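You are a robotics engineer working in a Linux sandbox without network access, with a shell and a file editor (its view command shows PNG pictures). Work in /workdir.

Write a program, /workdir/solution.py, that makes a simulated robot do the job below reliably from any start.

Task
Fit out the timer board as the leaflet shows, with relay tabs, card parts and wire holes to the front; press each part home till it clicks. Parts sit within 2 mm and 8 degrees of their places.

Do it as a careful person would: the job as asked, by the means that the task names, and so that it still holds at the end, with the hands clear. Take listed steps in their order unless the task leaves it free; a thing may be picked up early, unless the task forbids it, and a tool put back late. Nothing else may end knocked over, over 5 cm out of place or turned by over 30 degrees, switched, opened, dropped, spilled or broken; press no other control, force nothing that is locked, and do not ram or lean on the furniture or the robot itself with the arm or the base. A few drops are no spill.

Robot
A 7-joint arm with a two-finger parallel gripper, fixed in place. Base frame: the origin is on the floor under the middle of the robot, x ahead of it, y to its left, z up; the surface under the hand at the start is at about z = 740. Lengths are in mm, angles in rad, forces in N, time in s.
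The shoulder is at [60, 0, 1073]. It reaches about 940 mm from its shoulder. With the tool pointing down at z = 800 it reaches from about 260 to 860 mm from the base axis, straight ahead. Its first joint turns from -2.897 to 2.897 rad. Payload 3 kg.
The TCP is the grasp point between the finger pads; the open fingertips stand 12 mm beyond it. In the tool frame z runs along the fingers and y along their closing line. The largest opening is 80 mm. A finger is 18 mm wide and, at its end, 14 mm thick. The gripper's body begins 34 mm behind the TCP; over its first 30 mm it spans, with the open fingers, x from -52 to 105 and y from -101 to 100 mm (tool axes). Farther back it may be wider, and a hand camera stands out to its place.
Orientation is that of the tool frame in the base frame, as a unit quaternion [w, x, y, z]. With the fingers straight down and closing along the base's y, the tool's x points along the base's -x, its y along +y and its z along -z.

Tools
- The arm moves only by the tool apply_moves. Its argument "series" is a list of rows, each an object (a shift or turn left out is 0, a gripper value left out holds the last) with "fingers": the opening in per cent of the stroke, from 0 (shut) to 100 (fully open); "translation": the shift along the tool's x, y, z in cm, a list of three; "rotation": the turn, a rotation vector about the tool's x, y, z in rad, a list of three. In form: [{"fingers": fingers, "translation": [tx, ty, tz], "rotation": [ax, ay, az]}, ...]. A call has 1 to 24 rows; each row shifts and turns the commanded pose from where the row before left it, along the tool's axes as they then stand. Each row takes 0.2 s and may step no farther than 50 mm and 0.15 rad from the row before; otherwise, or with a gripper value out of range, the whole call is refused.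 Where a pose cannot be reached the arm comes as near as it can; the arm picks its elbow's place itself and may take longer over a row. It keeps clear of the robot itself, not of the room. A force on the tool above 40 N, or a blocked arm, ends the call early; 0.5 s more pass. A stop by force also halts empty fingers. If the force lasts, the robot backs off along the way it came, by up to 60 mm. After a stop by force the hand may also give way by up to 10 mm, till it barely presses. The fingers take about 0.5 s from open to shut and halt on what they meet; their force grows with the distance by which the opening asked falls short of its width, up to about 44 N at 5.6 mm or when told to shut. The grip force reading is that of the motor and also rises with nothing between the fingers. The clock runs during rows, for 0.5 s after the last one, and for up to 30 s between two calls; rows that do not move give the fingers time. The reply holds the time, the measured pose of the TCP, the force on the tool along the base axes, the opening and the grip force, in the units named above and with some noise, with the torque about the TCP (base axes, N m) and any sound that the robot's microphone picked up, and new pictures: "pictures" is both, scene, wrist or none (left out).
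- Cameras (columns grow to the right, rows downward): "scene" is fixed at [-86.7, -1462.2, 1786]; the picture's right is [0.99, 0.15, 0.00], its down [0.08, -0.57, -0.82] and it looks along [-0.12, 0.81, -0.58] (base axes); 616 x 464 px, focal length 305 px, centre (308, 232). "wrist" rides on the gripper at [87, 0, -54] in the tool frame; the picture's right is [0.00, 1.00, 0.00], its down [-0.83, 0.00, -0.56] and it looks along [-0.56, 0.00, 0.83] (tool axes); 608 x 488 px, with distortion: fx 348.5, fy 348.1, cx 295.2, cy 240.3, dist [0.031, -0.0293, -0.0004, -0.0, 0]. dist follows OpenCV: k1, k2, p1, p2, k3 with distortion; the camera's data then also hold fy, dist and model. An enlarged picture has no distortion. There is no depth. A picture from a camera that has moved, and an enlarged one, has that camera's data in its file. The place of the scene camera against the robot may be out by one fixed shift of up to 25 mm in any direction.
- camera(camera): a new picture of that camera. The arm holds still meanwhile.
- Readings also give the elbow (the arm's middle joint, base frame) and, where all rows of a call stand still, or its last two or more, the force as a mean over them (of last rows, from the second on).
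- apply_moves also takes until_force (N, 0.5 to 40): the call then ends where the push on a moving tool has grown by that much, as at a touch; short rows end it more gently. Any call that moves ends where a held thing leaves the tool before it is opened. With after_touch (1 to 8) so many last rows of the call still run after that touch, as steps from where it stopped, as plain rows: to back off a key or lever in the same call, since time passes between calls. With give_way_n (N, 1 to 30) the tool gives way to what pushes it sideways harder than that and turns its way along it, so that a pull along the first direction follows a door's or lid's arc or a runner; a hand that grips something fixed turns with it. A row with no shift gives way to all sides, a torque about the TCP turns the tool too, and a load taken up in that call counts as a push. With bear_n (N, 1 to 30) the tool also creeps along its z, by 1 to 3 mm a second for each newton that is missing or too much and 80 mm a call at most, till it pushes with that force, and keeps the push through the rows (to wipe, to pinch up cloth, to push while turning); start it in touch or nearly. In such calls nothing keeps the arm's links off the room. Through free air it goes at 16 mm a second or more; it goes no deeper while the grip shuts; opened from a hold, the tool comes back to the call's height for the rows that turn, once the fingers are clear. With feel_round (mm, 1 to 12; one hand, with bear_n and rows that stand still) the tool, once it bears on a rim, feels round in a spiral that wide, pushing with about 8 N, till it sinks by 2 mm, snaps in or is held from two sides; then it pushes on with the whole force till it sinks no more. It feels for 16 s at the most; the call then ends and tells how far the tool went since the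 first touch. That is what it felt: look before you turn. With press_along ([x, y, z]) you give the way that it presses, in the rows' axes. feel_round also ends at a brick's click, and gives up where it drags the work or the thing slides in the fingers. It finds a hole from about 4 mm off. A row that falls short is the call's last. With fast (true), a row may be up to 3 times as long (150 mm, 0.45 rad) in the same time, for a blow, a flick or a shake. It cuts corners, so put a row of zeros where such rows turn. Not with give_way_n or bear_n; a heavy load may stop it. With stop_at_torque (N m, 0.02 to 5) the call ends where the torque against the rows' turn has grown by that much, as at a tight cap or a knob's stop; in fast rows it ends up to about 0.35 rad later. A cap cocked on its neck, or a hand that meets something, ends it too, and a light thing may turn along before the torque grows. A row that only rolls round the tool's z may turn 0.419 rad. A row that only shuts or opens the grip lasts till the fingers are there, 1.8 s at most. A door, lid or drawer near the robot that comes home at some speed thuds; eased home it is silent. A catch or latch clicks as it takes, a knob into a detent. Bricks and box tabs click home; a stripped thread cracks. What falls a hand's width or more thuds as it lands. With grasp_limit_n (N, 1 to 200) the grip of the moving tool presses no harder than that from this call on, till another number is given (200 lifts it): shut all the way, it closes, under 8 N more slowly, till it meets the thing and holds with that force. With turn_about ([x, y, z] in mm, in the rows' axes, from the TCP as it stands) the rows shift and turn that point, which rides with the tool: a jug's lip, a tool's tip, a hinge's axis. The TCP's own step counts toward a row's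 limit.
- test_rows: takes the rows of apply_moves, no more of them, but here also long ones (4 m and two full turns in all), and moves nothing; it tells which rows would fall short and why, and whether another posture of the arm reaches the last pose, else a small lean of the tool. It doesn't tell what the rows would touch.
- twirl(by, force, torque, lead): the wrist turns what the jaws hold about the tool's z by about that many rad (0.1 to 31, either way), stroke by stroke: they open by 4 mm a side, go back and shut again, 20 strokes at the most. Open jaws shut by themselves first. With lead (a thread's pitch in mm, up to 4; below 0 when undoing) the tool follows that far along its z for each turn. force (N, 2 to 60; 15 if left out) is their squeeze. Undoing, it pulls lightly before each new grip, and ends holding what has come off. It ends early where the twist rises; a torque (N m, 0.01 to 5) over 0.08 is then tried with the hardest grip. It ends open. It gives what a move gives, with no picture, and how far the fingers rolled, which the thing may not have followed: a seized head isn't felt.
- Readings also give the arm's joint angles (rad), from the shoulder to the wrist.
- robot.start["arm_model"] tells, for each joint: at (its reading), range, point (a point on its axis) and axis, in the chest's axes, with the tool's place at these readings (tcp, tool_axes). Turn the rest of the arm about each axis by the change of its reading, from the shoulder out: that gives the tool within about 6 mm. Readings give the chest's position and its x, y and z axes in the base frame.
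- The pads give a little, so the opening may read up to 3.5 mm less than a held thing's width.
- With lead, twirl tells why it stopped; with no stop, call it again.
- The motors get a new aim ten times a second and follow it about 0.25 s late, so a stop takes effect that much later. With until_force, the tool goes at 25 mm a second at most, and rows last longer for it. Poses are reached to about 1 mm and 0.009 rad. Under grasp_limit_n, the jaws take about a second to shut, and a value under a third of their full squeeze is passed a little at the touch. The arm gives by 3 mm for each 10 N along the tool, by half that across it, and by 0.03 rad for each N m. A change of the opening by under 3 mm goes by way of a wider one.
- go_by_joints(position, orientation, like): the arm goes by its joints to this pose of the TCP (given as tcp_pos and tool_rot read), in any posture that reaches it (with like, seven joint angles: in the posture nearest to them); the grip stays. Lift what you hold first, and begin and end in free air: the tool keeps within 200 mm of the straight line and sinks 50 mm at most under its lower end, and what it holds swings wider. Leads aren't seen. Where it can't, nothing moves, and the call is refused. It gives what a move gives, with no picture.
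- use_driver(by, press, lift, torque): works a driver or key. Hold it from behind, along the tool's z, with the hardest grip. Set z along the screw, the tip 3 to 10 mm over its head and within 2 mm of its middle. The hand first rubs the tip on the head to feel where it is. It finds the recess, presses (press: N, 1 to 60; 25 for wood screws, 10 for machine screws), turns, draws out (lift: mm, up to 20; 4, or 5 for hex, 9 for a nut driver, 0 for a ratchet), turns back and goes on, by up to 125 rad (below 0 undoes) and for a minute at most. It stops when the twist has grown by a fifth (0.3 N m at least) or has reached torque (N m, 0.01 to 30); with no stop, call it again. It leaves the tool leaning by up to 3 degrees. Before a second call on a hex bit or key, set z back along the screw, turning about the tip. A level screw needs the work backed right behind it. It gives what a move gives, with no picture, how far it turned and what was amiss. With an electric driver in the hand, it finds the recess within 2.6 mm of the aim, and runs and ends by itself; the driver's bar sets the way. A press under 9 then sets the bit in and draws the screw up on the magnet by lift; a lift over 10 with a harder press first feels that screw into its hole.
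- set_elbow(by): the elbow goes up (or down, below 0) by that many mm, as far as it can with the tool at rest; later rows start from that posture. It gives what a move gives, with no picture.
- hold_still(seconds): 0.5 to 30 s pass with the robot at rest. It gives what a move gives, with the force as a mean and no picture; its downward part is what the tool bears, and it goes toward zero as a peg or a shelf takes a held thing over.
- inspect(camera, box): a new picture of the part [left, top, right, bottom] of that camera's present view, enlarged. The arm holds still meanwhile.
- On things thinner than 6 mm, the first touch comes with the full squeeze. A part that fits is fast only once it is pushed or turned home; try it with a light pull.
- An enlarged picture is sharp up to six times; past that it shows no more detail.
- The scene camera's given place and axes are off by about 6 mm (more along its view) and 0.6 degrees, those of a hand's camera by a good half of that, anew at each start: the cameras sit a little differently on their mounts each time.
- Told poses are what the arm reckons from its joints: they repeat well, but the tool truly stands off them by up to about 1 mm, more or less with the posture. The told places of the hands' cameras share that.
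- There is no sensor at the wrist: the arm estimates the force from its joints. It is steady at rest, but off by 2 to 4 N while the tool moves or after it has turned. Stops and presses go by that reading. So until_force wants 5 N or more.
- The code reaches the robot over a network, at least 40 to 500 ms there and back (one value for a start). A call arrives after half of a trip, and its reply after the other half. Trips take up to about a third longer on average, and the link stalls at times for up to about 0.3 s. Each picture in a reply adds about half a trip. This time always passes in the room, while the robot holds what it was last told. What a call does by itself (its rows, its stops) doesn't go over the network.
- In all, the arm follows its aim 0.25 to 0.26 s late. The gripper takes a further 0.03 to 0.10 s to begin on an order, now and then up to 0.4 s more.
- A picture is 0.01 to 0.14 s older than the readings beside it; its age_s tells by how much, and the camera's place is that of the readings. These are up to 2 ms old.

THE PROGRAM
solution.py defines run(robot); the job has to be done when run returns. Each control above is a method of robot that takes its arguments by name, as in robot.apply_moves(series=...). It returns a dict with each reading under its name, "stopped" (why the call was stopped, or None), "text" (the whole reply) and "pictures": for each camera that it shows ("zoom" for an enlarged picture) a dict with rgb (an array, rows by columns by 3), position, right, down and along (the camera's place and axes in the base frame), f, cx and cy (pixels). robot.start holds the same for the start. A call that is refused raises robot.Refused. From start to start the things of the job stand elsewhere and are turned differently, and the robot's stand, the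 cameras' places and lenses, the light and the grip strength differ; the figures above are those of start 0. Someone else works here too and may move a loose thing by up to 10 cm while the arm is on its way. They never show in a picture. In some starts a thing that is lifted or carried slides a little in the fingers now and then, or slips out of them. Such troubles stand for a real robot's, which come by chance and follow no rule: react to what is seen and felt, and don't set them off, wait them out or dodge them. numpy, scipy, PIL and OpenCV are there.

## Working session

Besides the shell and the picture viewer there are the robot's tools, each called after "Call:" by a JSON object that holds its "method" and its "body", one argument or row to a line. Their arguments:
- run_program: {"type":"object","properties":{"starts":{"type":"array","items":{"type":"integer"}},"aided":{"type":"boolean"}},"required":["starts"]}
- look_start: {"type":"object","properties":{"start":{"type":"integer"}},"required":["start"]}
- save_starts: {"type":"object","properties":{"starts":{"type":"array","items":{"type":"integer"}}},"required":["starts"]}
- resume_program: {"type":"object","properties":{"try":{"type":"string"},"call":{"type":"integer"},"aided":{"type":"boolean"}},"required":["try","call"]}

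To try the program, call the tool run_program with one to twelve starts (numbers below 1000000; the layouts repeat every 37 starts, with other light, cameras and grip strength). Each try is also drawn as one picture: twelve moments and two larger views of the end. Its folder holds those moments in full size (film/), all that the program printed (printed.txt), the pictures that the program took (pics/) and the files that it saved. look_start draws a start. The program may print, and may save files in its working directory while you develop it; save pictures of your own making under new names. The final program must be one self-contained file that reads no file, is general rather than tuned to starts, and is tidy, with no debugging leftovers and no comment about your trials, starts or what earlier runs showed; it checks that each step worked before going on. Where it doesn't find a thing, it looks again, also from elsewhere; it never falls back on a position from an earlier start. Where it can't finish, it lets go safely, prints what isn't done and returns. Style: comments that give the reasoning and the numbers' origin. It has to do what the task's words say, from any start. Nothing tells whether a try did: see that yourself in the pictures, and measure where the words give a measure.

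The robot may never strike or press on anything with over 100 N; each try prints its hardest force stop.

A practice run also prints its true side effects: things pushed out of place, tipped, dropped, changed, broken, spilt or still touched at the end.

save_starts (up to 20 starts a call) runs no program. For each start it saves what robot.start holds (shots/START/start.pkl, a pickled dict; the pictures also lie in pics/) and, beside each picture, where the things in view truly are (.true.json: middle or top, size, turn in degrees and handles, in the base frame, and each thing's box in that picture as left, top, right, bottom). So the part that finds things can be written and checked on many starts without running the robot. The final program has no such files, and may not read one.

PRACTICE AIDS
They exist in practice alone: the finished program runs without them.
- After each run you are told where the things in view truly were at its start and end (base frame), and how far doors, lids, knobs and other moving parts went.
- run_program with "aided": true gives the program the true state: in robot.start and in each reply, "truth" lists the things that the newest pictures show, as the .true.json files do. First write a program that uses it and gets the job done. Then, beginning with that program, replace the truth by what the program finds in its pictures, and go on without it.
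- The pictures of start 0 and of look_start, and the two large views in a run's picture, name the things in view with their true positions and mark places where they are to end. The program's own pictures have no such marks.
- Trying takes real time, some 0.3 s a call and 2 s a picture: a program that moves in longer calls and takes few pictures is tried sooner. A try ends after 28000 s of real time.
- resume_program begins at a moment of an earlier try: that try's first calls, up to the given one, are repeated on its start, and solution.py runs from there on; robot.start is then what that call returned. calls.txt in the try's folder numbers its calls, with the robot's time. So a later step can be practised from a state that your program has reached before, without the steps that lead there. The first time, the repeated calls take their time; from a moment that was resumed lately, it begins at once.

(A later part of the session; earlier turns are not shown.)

Call:
{"method": "run_program", "body": {
  "starts": [0],
  "aided": true
}}

```text
start 0: the program ran to its end; ended at 6 s after 9 calls; force stops 0; side effects: none; picture: runs/004_start0/film.png
truly, at the start (base frame, mm): finned heat sink middle [462.0, -125.0, 753.0], turned 29.0 degrees; orange push pin middle [561.0, 267.0, 751.0], turned -4.0 degrees; orange push pin middle [689.0, 44.0, 751.0], turned 135.0 degrees; red display card middle [600.0, 185.0, 770.0], turned -90.0 degrees; purple logic card middle [651.0, 185.0, 770.0], turned -90.0 degrees; cartridge fuse middle [657.0, -282.0, 756.0], turned -90.0 degrees; cartridge fuse middle [619.0, -282.0, 756.0], turned -90.0 degrees; blue relay middle [485.0, 142.0, 761.0], turned -124.0 degrees; yellow relay middle [440.0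, -54.0, 761.0], turned -18.0 degrees; blue relay middle [487.0, 50.0, 761.0], turned -124.0 degrees; short terminal block middle [442.0, -219.0, 751.0], turned 95.0 degrees; medium terminal block middle [451.0, -266.0, 751.0], turned -112.0 degrees; long terminal block middle [658.0, -383.0, 751.0], turned 55.0 degrees; leaflet middle [830.0, -124.0, 873.0], turned -87.0 degrees
truly, at the end (base frame, mm): finned heat sink middle [462.0, -125.0, 753.0], turned 29.0 degrees; blue relay middle [485.0, 142.0, 761.0], turned -124.0 degrees; yellow relay middle [440.0, -54.0, 761.0], turned -18.0 degrees; blue relay middle [487.0, 50.0, 761.0], turned -124.0 degrees; short terminal block middle [442.0, -219.0, 751.0], turned 95.0 degrees; medium terminal block middle [451.0, -266.0, 751.0], turned -112.0 degrees; red trackball ball middle [529.0, -406.0, 764.0], turned 0.0 degrees; small white dish middle [529.0, -406.0, 750.0], turned 0.0 degrees; leaflet middle [830.0, -124.0, 873.0], turned -87.0 degrees
59]), 'f': 691.0, 'cx': 589.2, 'cy': 478.8, 'age_s': 0.038, 'rgb': (486, 608, 3)}
1.97 times; it has an f, cx and cy of its own {'position': array([ 539.2, -110.2, 1080.5]), 'right': array([3.5e-03, 1.0e+00, 1.0e-04]), 'down': array([ 0.5859, -0.0022,  0.8104]), 'along': array([ 0.8104, -0.0029, -0.5859]), 'f': 688.1, 'cx': -16.3, 'cy': 478.8, 'age_s': 0.048, 'rgb': (486, 608, 3)}
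1.99 times; it has an f, cx and cy of its own {'position': array([ 539.2, -110.2, 1080.5]), 'right': array([3.5e-03, 1.0e+00, 1.0e-04]), 'down': array([ 0.5859, -0.0021,  0.8104]), 'along': array([ 0.8104, -0.0029, -0.5859]), 'f': 693.0, 'cx': 588.9, 'cy': 80.1, 'age_s': 0.048, 'rgb': (486, 608, 3)}
1.98 times; it has an f, cx and cy of its own {'position': array([ 539.2, -110.2, 1080.5]), 'right': array([3.5e-03, 1.0e+00, 1.0e-04]), 'down': array([ 0.5859, -0.0021,  0.8104]), 'along': array([ 0.8104, -0.0029, -0.5859]), 'f': 691.2, 'cx': -16.1, 'cy': 79.9, 'age_s': 0.048, 'rgb': (486, 608, 3)}
2.00 times; it has an f, cx and cy of its own {'position': array([ 539.2, -110.2, 1080.5]), 'right': array([3.6e-03, 1.0e+00, 1.0e-04]), 'down': array([ 0.5859, -0.0021,  0.8104]), 'along': array([ 0.8104, -0.0029, -0.5859]), 'f': 696.4, 'cx': 290.5, 'cy': 279.3, 'age_s': 0.048, 'rgb': (486, 608, 3)}
clock: 4.7
tcp_pos: [560.8, -99.8, 960.9]
tool_rot: [-0.289, -0.002, 0.957, 0.0]
force: [0.3, -2.3, -0.7]
mean force: [0.25, -2.17, -0.49]
torque: [0.13, 0.02, -0.24]
finger_gap: 80.0
grip_force: 0.0
joint angles: [-0.024, 0.368, -0.15, 1.829, -0.047, 1.525, -0.171]
elbow: [250.0, -16.9, 1338.0]
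joints allow a turn about the tool's z of: [2.269, -3.665]
chest position: [-0.1, -0.2, 1072.8]
chest axes: [[1.0, 0.0, 0.0], [0.0, 1.0, 0.0], [0.0, 0.0, 1.0]]
2.00 times; it has an f, cx and cy of its own {'position': array([ 517.5, -100.4, 1053.3]), 'right': array([-0.0049,  1.    ,  0.0016]), 'down': array([0.9999, 0.0049, 0.0102]), 'along': array([ 0.0102,  0.0017, -1.    ]), 'f': 697.4, 'cx': 290.5, 'cy': 358.7, 'age_s': 0.032, 'rgb': (486, 608, 3)}
clock: 6.4
tcp_pos: [469.3, -100.5, 899.6]
tool_rot: [-0.294, -0.002, 0.956, 0.0]
force: [0.7, -1.6, -0.5]
mean force: [0.3, -1.65, -0.85]
torque: [0.06, 0.1, -0.22]
finger_gap: 80.0
grip_force: 0.1
joint angles: [-0.031, 0.234, -0.164, 2.217, -0.08, 1.281, -0.161]
elbow: [212.0, -18.0, 1362.0]
joints allow a turn about the tool's z of: [2.269, -3.491]
chest position: [-0.2, -0.2, 1072.8]
chest axes: [[1.0, 0.0, 0.0], [0.0, 1.0, 0.0], [0.0, 0.0, 1.0]]
```

```bash
cd /workdir; ls runs/004_start0 runs/004_start0/pics; cat runs/004_start0/calls.txt; python3 -c "
import cv2,glob,numpy as np
f=sorted(glob.glob('runs/004_start0/pics/*zoom*.png'))
print(f)
I=[cv2.imread(x) for x in f]
m=np.vstack([np.hstack(I[0:2]),np.hstack(I[2:4])])
cv2.imwrite('tmp/a.png',cv2.resize(m[::-1,::-1],None,fx=1.4,fy=1.4,interpolation=cv2.INTER_CUBIC))
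"
```

```text
runs/004_start0:
calls.txt
film
film.png
log.pkl
pics
printed.txt
solution.py

runs/004_start0/pics:
000_scene.json
000_scene.png
000_wrist.json
000_wrist.png
001_wrist.json
001_wrist.png
002_zoom.json
002_zoom.png
003_zoom.json
003_zoom.png
004_zoom.json
004_zoom.png
005_zoom.json
005_zoom.png
006_zoom.json
006_zoom.png
007_wrist.json
007_wrist.png
008_zoom.json
008_zoom.png
009_wrist.json
009_wrist.png
1 1.6 s apply_moves
2 1.7 s inspect
3 1.8 s inspect
4 1.9 s inspect
5 2.0 s inspect
6 2.1 s inspect
7 4.7 s apply_moves
8 4.8 s inspect
9 6.4 s apply_moves
['runs/004_start0/pics/002_zoom.png', 'runs/004_start0/pics/003_zoom.png', 'runs/004_start0/pics/004_zoom.png', 'runs/004_start0/pics/005_zoom.png', 'runs/004_start0/pics/006_zoom.png', 'runs/004_start0/pics/008_zoom.png']
```

View /workdir/tmp/a.png

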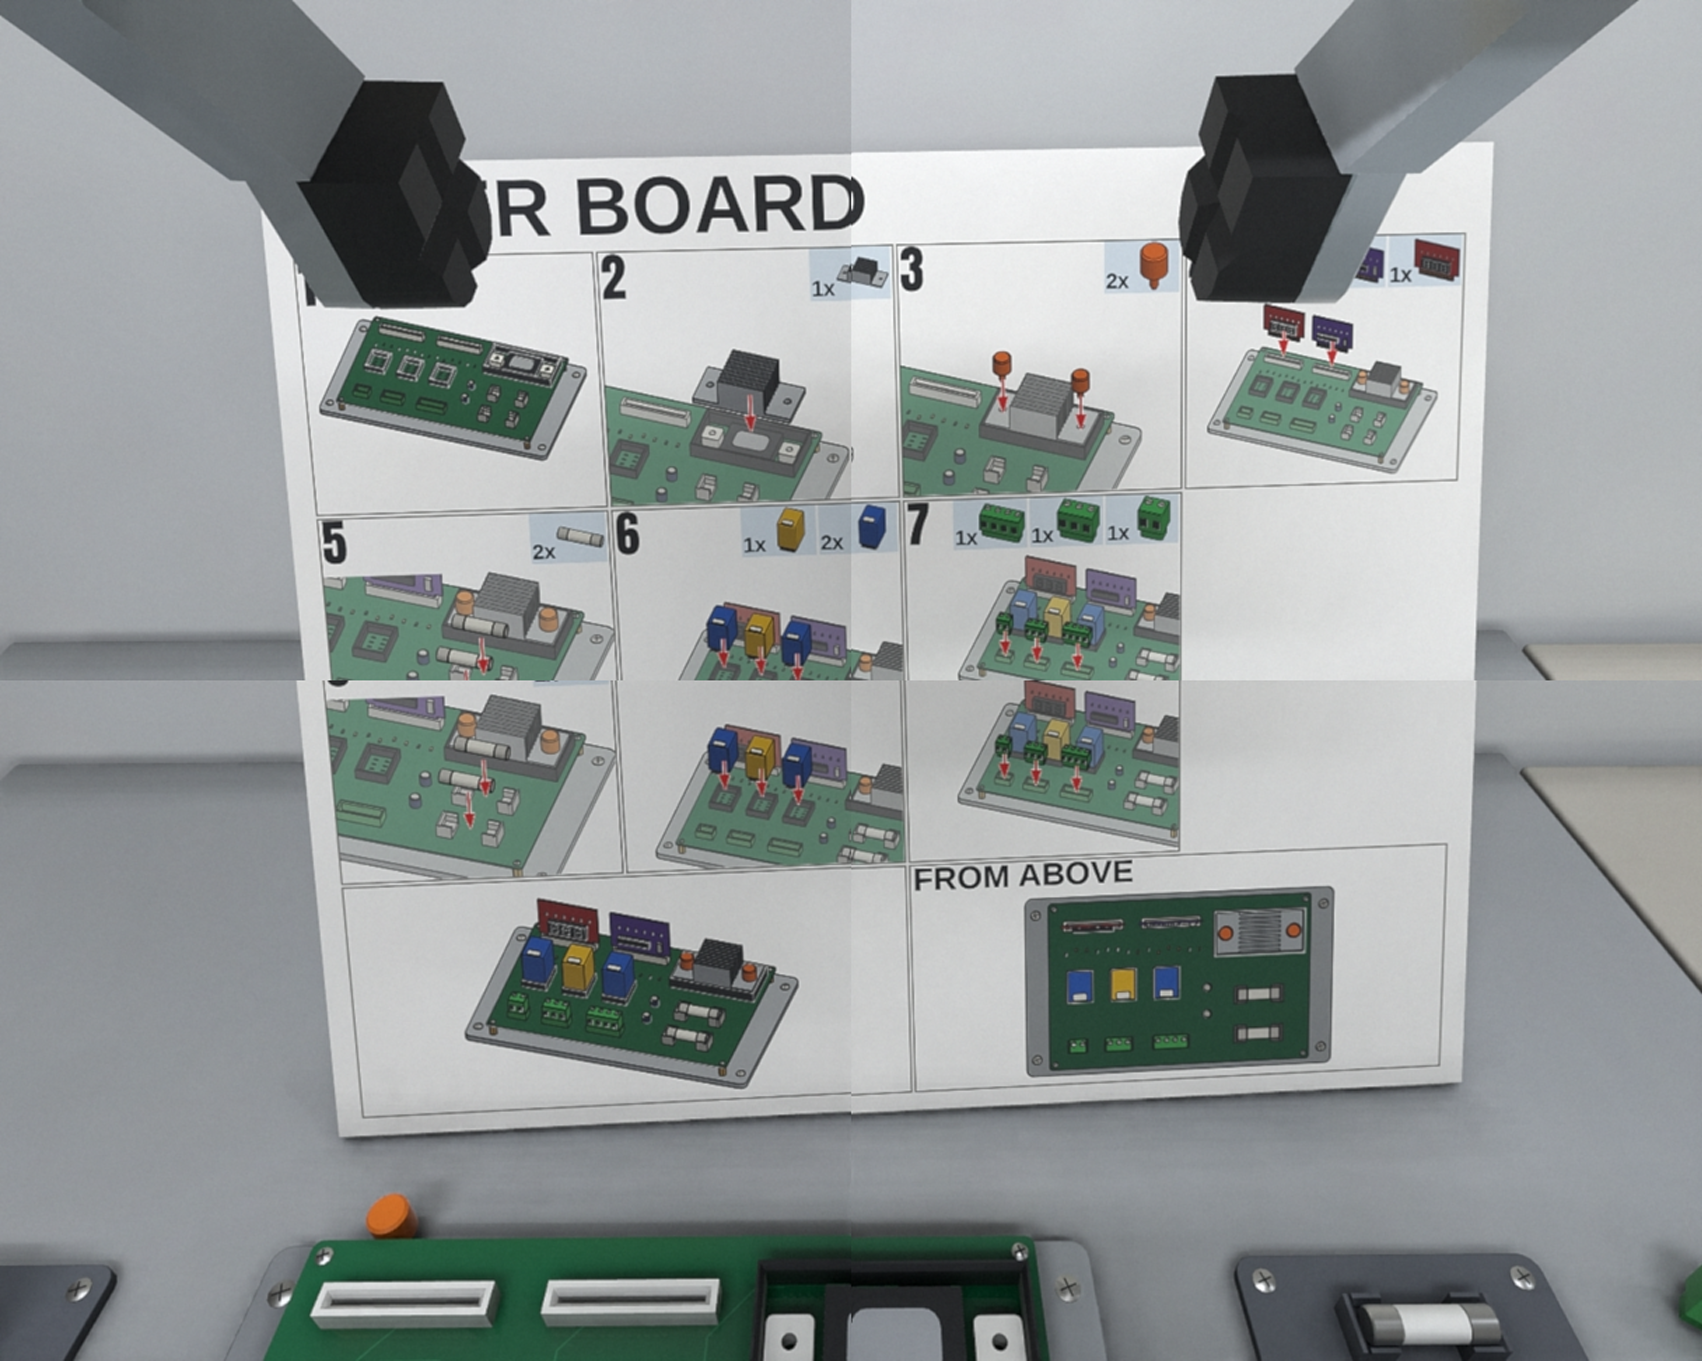

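View /workdir/runs/004_start0/film.png

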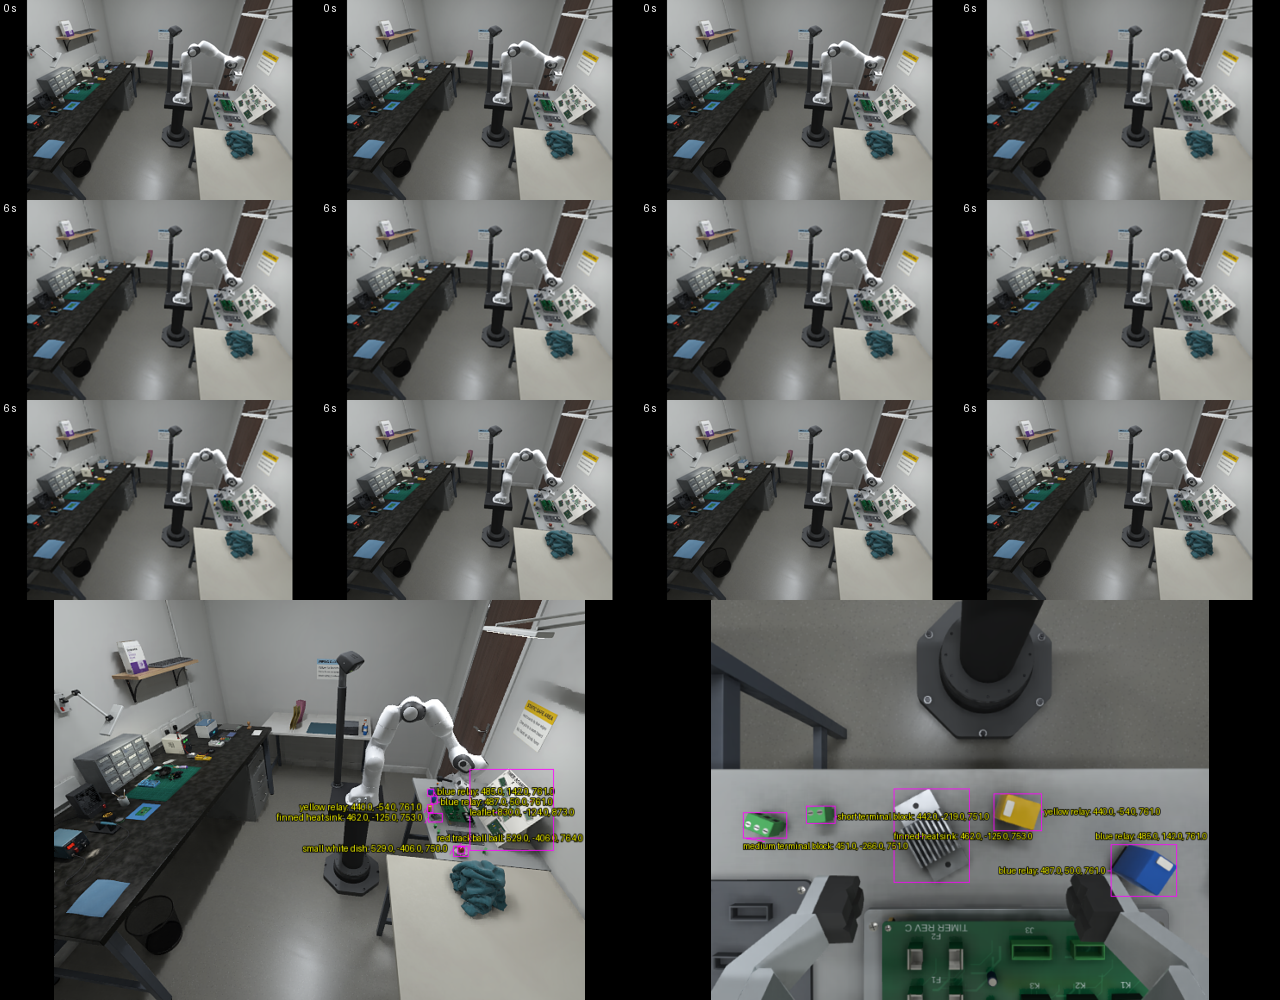

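```bash
cd /workdir; python3 -c "
import cv2,glob,numpy as np
a=cv2.imread('runs/004_start0/pics/008_zoom.png');b=cv2.imread('runs/004_start0/pics/007_wrist.png')
m=np.hstack([a,b[:486]])
cv2.imwrite('tmp/a.png',cv2.resize(m[::-1,::-1],None,fx=1.5,fy=1.5,interpolation=cv2.INTER_CUBIC))
"
cat > tmp/tab.py <<'E'
import json,numpy as np
from collections import defaultdict
for s in range(37):
    t=json.load(open(f'shots/{s}/pics/000_scene.true.json'))['things']+json.load(open(f'shots/{s}/pics/000_wrist.true.json'))['things']
    u={}
    for x in t:
        if 'size' not in x: print(s,x); continue
        u[(x['name'],tuple(x['centre']))]=x
    c=[x for x in u.values() if 'red disp' in x['name']][0]
    print(s,'card',c['centre'],c['yaw'],[(x['name'][:8],x['centre'],x['foot_top_z'],x['tilt'],x['yaw']) for x in u.values() if ('term' in x['name'] or 'pin' in x['name']) and (x['tilt']>0 or x['foot_top_z'][0]!=740)])
E
python3 tmp/tab.py
```

```text
0 card [600.0, 185.0, 770.0] -90.0 []
1 card [364.0, 626.0, 770.0] -45.0 [('orange p', [570.0, 451.0, 760.0], [748.0, 771.0], 0, 73.0)]
2 card [364.0, 626.0, 770.0] -45.0 [('orange p', [264.0, 592.0, 756.0], [745.0, 768.0], 0, -151.0), ('short te', [622.0, 291.0, 756.0], [745.0, 768.0], 0, -93.0)]
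3 card [329.0, 591.0, 770.0] -45.0 []
4 card [364.0, 484.0, 770.0] -45.0 [('orange p', [597.0, 276.0, 760.0], [748.0, 771.0], 0, -129.0)]
5 card [400.0, 591.0, 770.0] -45.0 [('orange p', [495.0, 529.0, 757.0], [746.0, 769.0], 0, -112.0), ('orange p', [512.0, 443.0, 760.0], [748.0, 771.0], 0, -169.0)]
6 card [470.0, 591.0, 770.0] -45.0 [('orange p', [598.0, 534.0, 760.0], [748.0, 771.0], 1, 155.0)]
7 card [650.0, 385.0, 770.0] -90.0 [('medium t', [637.0, -17.0, 751.0], [740.0, 763.0], 90, -101.0)]
8 card [650.0, 85.0, 770.0] -90.0 [('orange p', [624.0, -96.0, 760.0], [748.0, 771.0], 1, -114.0)]
9 card [400.0, 520.0, 770.0] -45.0 []
10 card [329.0, 520.0, 770.0] -45.0 []
11 card [364.0, 697.0, 770.0] -45.0 []
12 card [400.0, 449.0, 770.0] -45.0 []
13 card [470.0, 520.0, 770.0] -45.0 []
14 card [364.0, 484.0, 770.0] -45.0 [('medium t', [673.0, 238.0, 746.0], [740.0, 753.0], 90, 27.0)]
15 card [435.0, 555.0, 770.0] -45.0 [('orange p', [595.0, 397.0, 760.0], [748.0, 771.0], 0, 61.0), ('short te', [845.0, 238.0, 756.0], [745.0, 768.0], 0, 142.0), ('medium t', [740.0, 267.0, 756.0], [745.0, 768.0], 0, 84.0)]
16 {'name': 'teal t-shirt', 'centre': [786.0, -38.0, 784.0], 'corners': [[672.0, -51.0, 743.0], [842.0, -187.0, 747.0], [913.0, -12.0, 750.0], [777.0, 60.0, 801.0]], 'top_z': 884.0, 'own_corners': [[725.0, -110.0, 743.0], [780.0, -18.0, 742.0], [818.0, -183.0, 752.0], [695.0, -44.0, 741.0]], 'lies_open': 0.12, 'neck': [886.0, 17.0, 744.0], 'box': [129, 175, 167, 198]}
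16 {'name': 'teal t-shirt', 'centre': [786.0, -38.0, 784.0], 'corners': [[672.0, -51.0, 743.0], [842.0, -187.0, 747.0], [913.0, -12.0, 750.0], [777.0, 60.0, 801.0]], 'top_z': 884.0, 'own_corners': [[725.0, -110.0, 743.0], [780.0, -18.0, 742.0], [818.0, -183.0, 752.0], [695.0, -44.0, 741.0]], 'lies_open': 0.12, 'neck': [886.0, 17.0, 744.0], 'box': [135, 278, 304, 452]}
16 card [258.0, 591.0, 770.0] -45.0 [('long ter', [542.0, 298.0, 754.0], [739.0, 770.0], 14, -27.0)]
17 card [188.0, 732.0, 770.0] -45.0 [('orange p', [360.0, 636.0, 760.0], [748.0, 771.0], 1, -48.0)]
18 card [435.0, 484.0, 770.0] -45.0 [('orange p', [447.0, 440.0, 751.0], [743.0, 759.0], 90, 46.0), ('orange p', [404.0, 468.0, 756.0], [745.0, 768.0], 0, -120.0)]
19 card [400.0, 591.0, 770.0] -45.0 [('long ter', [674.0, 355.0, 758.0], [746.0, 769.0], 0, -123.0)]
20 card [400.0, 591.0, 770.0] -45.0 []
21 card [329.0, 661.0, 770.0] -45.0 [('orange p', [519.0, 436.0, 760.0], [748.0, 771.0], 0, 57.0)]
22 card [400.0, 591.0, 770.0] -45.0 [('long ter', [659.0, 329.0, 757.0], [746.0, 769.0], 0, 20.0)]
23 card [435.0, 484.0, 770.0] -45.0 [('orange p', [378.0, 496.0, 756.0], [745.0, 768.0], 0, 99.0), ('medium t', [668.0, 149.0, 746.0], [740.0, 753.0], 90, -140.0)]
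24 card [364.0, 626.0, 770.0] -45.0 []
25 card [294.0, 555.0, 770.0] -45.0 [('orange p', [432.0, 390.0, 760.0], [748.0, 771.0], 1, -11.0), ('long ter', [614.0, 377.0, 754.0], [739.0, 770.0], 14, -163.0)]
26 card [294.0, 626.0, 770.0] -45.0 []
27 card [329.0, 591.0, 770.0] -45.0 [('medium t', [748.0, 235.0, 746.0], [740.0, 753.0], 90, -140.0)]
28 card [400.0, 520.0, 770.0] -45.0 []
29 card [600.0, 135.0, 770.0] -90.0 []
30 card [400.0, 520.0, 770.0] -45.0 []
31 card [329.0, 591.0, 770.0] -45.0 []
32 card [435.0, 626.0, 770.0] -45.0 [('orange p', [411.0, 597.0, 756.0], [745.0, 768.0], 0, 92.0)]
33 card [435.0, 555.0, 770.0] -45.0 [('orange p', [622.0, 358.0, 760.0], [748.0, 771.0], 0, -93.0)]
34 card [435.0, 626.0, 770.0] -45.0 []
35 card [364.0, 555.0, 770.0] -45.0 [('orange p', [362.0, 533.0, 756.0], [745.0, 768.0], 180, 89.0), ('short te', [793.0, 229.0, 746.0], [740.0, 753.0], 90, 48.0)]
36 {'name': 'teal t-shirt', 'centre': [715.0, 33.0, 784.0], 'corners': [[602.0, 20.0, 743.0], [771.0, -116.0, 747.0], [843.0, 59.0, 750.0], [706.0, 131.0, 801.0]], 'top_z': 884.0, 'own_corners': [[654.0, -39.0, 743.0], [709.0, 53.0, 742.0], [747.0, -113.0, 752.0], [625.0, 27.0, 741.0]], 'lies_open': 0.12, 'neck': [815.0, 88.0, 744.0], 'box': [137, 186, 174, 214]}
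36 {'name': 'teal t-shirt', 'centre': [715.0, 33.0, 784.0], 'corners': [[602.0, 20.0, 743.0], [771.0, -116.0, 747.0], [843.0, 59.0, 750.0], [706.0, 131.0, 801.0]], 'top_z': 884.0, 'own_corners': [[654.0, -39.0, 743.0], [709.0, 53.0, 742.0], [747.0, -113.0, 752.0], [625.0, 27.0, 741.0]], 'lies_open': 0.12, 'neck': [815.0, 88.0, 744.0], 'box': [80, 241, 235, 406]}
36 card [188.0, 661.0, 770.0] -45.0 []
```

View /workdir/tmp/a.png

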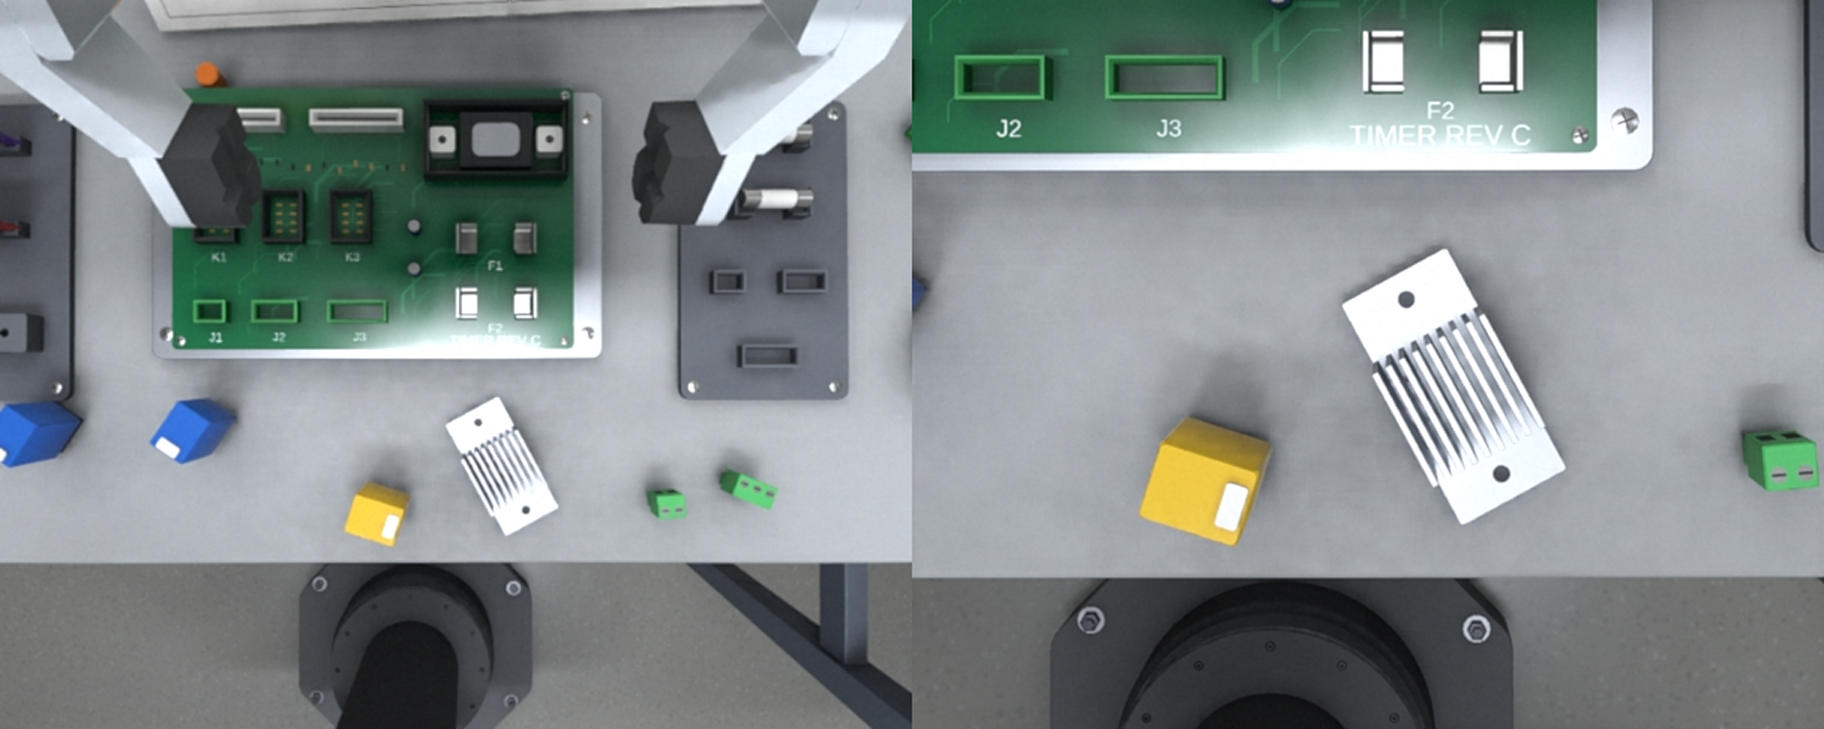

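```bash
cd /workdir; mkdir -p dev; cat > dev/base.py <<'E'
import numpy as np, pickle, time
from scipy.spatial.transform import Rotation as Rot
def q2R(q): return Rot.from_quat([q[1],q[2],q[3],q[0]]).as_matrix()
def R2q(R):
    q=Rot.from_matrix(R).as_quat(); return [float(q[3]),float(q[0]),float(q[1]),float(q[2])]
def Rz(a): return Rot.from_euler('z',a).as_matrix()
def Ry(a): return Rot.from_euler('y',a).as_matrix()
def Rx(a): return Rot.from_euler('x',a).as_matrix()
def down(yaw): return Rz(yaw)@np.diag([-1.,1,-1])
CAM=np.array([87.,0,-54]); ALONG=np.array([-0.5632,0,0.8264])
class A:
    def __init__(s,robot):
        s.robot=robot; s.r=robot.start; s.log=[]; s.verbose=True
    def rec(s,r,tag=None):
        if 'tcp_pos' in r: s.r=r
        s.log.append((tag,dict(r),s.r['tcp_pos'],s.r['tool_rot'])); return r
    @property
    def p(s): return np.array(s.r['tcp_pos'])
    @property
    def R(s): return q2R(s.r['tool_rot'])
    def go(s,p,R,pic='none',tag=None,fingers=None,step=45,**kw):
        p=np.array(p,float); p0=s.p; R0=s.R
        rv=Rot.from_matrix(R0.T@R).as_rotvec(); n=int(max(np.linalg.norm(p-p0)/step,np.linalg.norm(rv)/0.14))+1
        rows=[]; Rc=R0
        for i in range(n):
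            rows.append(dict(translation=list(map(float,Rc.T@(p-p0)/n/10)),rotation=list(map(float,rv/n))))
            if fingers is not None: rows[-1]['fingers']=fingers
            Rc=Rc@Rot.from_rotvec(rv/n).as_matrix()
        if not kw: rows+=[{},{}]
        while len(rows)>24:
            s.rec(s.robot.apply_moves(series=rows[:20])); rows=rows[20:]
        r=s.rec(s.robot.apply_moves(series=rows,pictures=pic,**kw),tag)
        if s.verbose: print(tag,'aim',p.round(1),'err',(s.p-p).round(2),Rot.from_matrix(s.R@R.T).as_rotvec().round(4),r['stopped'],'F',r['force'],'gap',r['finger_gap'],r['grip_force'],r.get('sound'),np.round(r['joint angles'],2))
        return r
    def view(s,target,yaw,pitch,dist,tag,pic='wrist',off=0.1):
        # pitch: tool's turn about its y; off: aim the target this far above the picture's middle
        R=down(yaw)@Ry(pitch); d=R@Ry(off)@ALONG
        return s.go(np.array(target)-d*dist-R@CAM,R,pic,tag)
    def px(s,P):
        R=s.R; c=R.T@(np.array(P)-s.p)-CAM
        x=c[1]; y=c@np.array([-0.8264,0,-0.5632]); z=c@ALONG
        return 295.2+348.5*x/z,240.3+348.1*y/z
    def zoom(s,P,k,tag):
        u,v=s.px(P); w=304/k; h=244/k
        u=np.clip(u,w,608-w); v=np.clip(v,h,488-h)
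        return s.rec(s.robot.inspect(camera='wrist',box=[int(u-w),int(v-h),int(u+w),int(v+h)]),tag)
    def save(s): pickle.dump(s.log,open('log.pkl','wb'))
E
cat dev/base.py > solution.py; cat >> solution.py <<'E'
def run(robot):
    a=A(robot); c=[605,-50,749]
    for i,(yaw,pitch,dist) in enumerate([(0,0.2,260),(0.9,0.2,260),(-0.9,0.2,260),(1.6,0.3,260),(-1.6,0.3,260),(0,-0.2,260),(0,0.45,230)]):
        a.view(c,yaw,pitch,dist,f'board{i}',off=0.25)
        if i in (0,3,4,5,6):
            for j,P in enumerate([[645,0,750],[645,-110,750],[570,0,750],[570,-110,750]]): a.zoom(P,3.5,f'b{i}_{j}')
    for n,P in dict(sink=[462,-125,753],rel=[440,-54,761],blue=[487,50,761],short=[442,-219,751],med=[451,-266,751],pin=[561,267,751],red=[600,185,770],pur=[651,185,770],fuse=[638,-282,756]).items():
        for i,(yaw,pitch) in enumerate([(0,-0.45),(1.2 if P[1]<0 else -1.2,-0.2),(0,0.4)]):
            a.view(P,yaw,pitch,230,f'{n}{i}',pic='none',off=0.1); a.zoom(P,4 if n in('sink','red','pur','fuse') else 6,f'{n}{i}z')
    a.save()
E
```

```text
(no output)
```

Call:
{"method": "run_program", "body": {
  "starts": [0],
  "aided": true
}}

```text
start 0: the program ran to its end; ended at 104 s after 82 calls; force stops 0; side effects: none; picture: runs/005_start0/film.png
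truly, at the start (base frame, mm): finned heat sink middle [462.0, -125.0, 753.0], turned 29.0 degrees; orange push pin middle [561.0, 267.0, 751.0], turned -4.0 degrees; orange push pin middle [689.0, 44.0, 751.0], turned 135.0 degrees; red display card middle [600.0, 185.0, 770.0], turned -90.0 degrees; purple logic card middle [651.0, 185.0, 770.0], turned -90.0 degrees; cartridge fuse middle [657.0, -282.0, 756.0], turned -90.0 degrees; cartridge fuse middle [619.0, -282.0, 756.0], turned -90.0 degrees; blue relay middle [485.0, 142.0, 761.0], turned -124.0 degrees; yellow relay middle [440.0, -54.0, 761.0], turned -18.0 degrees; blue relay middle [487.0, 50.0, 761.0], turned -124.0 degrees; short terminal block middle [442.0, -219.0, 751.0], turned 95.0 degrees; medium terminal block middle [451.0, -266.0, 751.0], turned -112.0 degrees; long terminal block middle [658.0, -383.0, 751.0], turned 55.0 degrees; leaflet middle [830.0, -124.0, 873.0], turned -87.0 degrees
truly, at the end (base frame, mm): finned heat sink middle [462.0, -125.0, 753.0], turned 29.0 degrees; cartridge fuse middle [657.0, -282.0, 756.0], turned -90.0 degrees; cartridge fuse middle [619.0, -282.0, 756.0], turned -90.0 degrees; blue relay middle [485.0, 142.0, 761.0], turned -124.0 degrees; yellow relay middle [440.0, -54.0, 761.0], turned -18.0 degrees; blue relay middle [487.0, 50.0, 761.0], turned -124.0 degrees; long terminal block middle [658.0, -383.0, 751.0], turned 55.0 degrees; leaflet middle [830.0, -124.0, 873.0], turned -87.0 degrees; red trackball ball middle [529.0, -406.0, 764.0], turned 0.0 degrees; small white dish middle [529.0, -406.0, 750.0], turned 0.0 degrees; teal t-shirt middle [529.0, -632.0, 784.0], its own corners (two of the hem, then the upper outer ends) [[435.0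, -640.0, 743.0], [539.0, -614.0, 742.0], [448.0, -758.0, 752.0], [460.0, -573.0, 741.0]], the middle of its top edge [638.0, -664.0, 744.0], 12% lying open
.  ]
med0 aim [ 366.  -266.   874.3] err [-0.27  0.4   0.35] [ 0.0037 -0.004  -0.0074] None F [1.0, 0.6, -0.3] gap 80.0 0.0 None [-2.44  0.41  1.4   2.86 -0.6  -0.01 -0.5 ]
med1 aim [ 432.2 -314.3  891.6] err [ 0.3  -0.15 -0.95] [0.0011 0.0041 0.001 ] None F [-0.9, 0.8, 0.0] gap 80.0 0.0 None [-2.13  0.76  1.36  2.34 -0.76  0.88 -1.43]
med2 aim [ 487.6 -266.   896.3] err [0.35 0.5  0.31] [0.0004 0.0007 0.002 ] None F [0.7, -1.8, -0.2] gap 80.0 0.0 None [-1.42  0.53  0.99  2.07 -0.63  1.25 -0.06]
pin0 aim [476.  267.  874.3] err [-1.17  0.1   0.65] [-0.0009 -0.0016  0.0039] None F [-0.5, -0.3, 0.1] gap 80.0 0.0 None [-1.4  -0.36  2.1   2.64  0.16 -0.02  0.62]
pin1 aim [542.2 315.3 891.6] err [ 1.   -0.15 -0.15] [-0.0001 -0.0015 -0.0004] None F [-0.5, -1.0, -2.3] gap 80.0 0.1 None [-1.52 -0.68  2.09  2.06  0.53  0.84  1.48]
pin2 aim [597.6 267.  896.3] err [-0.65  0.4  -0.09] [ 0.0059  0.0007 -0.0012] None F [-1.4, -1.9, -1.2] gap 80.0 0.0 None [-2.16 -0.7   2.44  1.65  0.57  1.38  0.09]
red0 aim [515.  185.  893.3] err [-0.47 -0.1  -0.05] [-0.0039 -0.004  -0.0009] None F [1.2, 0.6, 0.0] gap 80.0 0.1 None [-1.55 -0.27  2.09  2.66  0.42 -0.04  0.18]
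red1 aim [581.2 233.3 910.6] err [ 0.1   0.05 -0.25] [-0.0041  0.0042  0.0062] None F [1.1, -1.6, -1.8] gap 80.0 0.1 None [-1.54 -0.76  1.93  2.08  0.66  0.89  1.23]
red2 aim [636.6 185.  915.3] err [ 0.05 -0.8   0.11] [ 0.0043 -0.0013 -0.009 ] None F [0.0, -0.8, -0.9] gap 80.0 0.0 None [-2.24 -0.74  2.34  1.59  0.58  1.46 -0.05]
pur0 aim [566.  185.  893.3] err [0.33 0.3  0.65] [-0.0004  0.0003  0.0019] None F [0.3, 2.1, -0.7] gap 80.0 0.0 None [-1.77 -0.38  2.28  2.47  0.74  0.05 -0.13]
pur1 aim [632.2 233.3 910.6] err [-1.1  -0.05 -0.85] [-0.0012  0.0043  0.0018] None F [0.5, -2.1, -2.1] gap 80.0 0.1 None [-1.68 -0.88  1.96  1.9   0.75  0.98  1.18]
pur2 aim [687.6 185.  915.3] err [ 0.35 -0.6   0.41] [ 0.0039 -0.0032 -0.0008] None F [-0.3, -0.7, -1.0] gap 80.0 0.1 None [-2.36 -0.91  2.35  1.31  0.63  1.58 -0.05]
fuse0 aim [ 553.  -282.   879.3] err [-0.37  0.5   1.25] [-0.003   0.0003 -0.0048] None F [0.2, 1.1, -1.5] gap 80.0 0.1 None [-2.62 -0.56  2.1   2.26  1.49  0.62 -1.63]
fuse1 aim [ 619.2 -330.3  896.6] err [-0.4   0.35 -0.05] [-0.0005 -0.0045  0.0029] None F [-1.6, 2.0, 1.1] gap 80.0 0.0 None [-2.86 -0.9   2.05  1.71  1.05  1.24 -2.36]
fuse2 aim [ 674.6 -282.   901.3] err [ 0.35 -0.2  -0.29] [-0.0024  0.0007 -0.0016] None F [0.2, -2.1, -0.7] gap 80.0 0.1 None [-2.86 -1.34  1.79  1.15  0.97  1.74 -0.83]
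```

```bash
cd /workdir; cat > dev/sheet.py <<'E'
import pickle,sys,cv2,numpy as np,re
def sheet(run,pat,out,cols=3,scale=1.0):
    L=pickle.load(open(run+'/log.pkl','rb')); ims=[]
    for e in L:
        tag,r=e[0],e[1]
        if tag and re.fullmatch(pat,tag) and r.get('pictures'):
            p=r['pictures'].get('zoom') or r['pictures'].get('wrist')
            im=np.zeros((488,608,3),np.uint8); g=p['rgb'][:488,:608,::-1]; im[:g.shape[0],:g.shape[1]]=g
            im=im[::-1,::-1].copy(); cv2.putText(im,tag,(5,25),0,0.8,(0,255,255),2); ims.append(im)
    while len(ims)%cols: ims.append(ims[0]*0)
    m=np.vstack([np.hstack(ims[i:i+cols]) for i in range(0,len(ims),cols)])
    cv2.imwrite(out,cv2.resize(m,None,fx=scale,fy=scale,interpolation=cv2.INTER_AREA),[1,92])
if __name__=='__main__': sheet(sys.argv[1],sys.argv[2],sys.argv[3],int(sys.argv[4]) if len(sys.argv)>4 else 3,float(sys.argv[5]) if len(sys.argv)>5 else 1)
E
python3 dev/sheet.py runs/005_start0 '(sink|rel|med)\dz' tmp/a.jpg; python3 dev/sheet.py runs/005_start0 '(pin|red|fuse)\dz' tmp/b.jpg;  python3 dev/sheet.py runs/005_start0 'b[056]_\d' tmp/c.jpg 4 0.8
```

```text
(no output)
```

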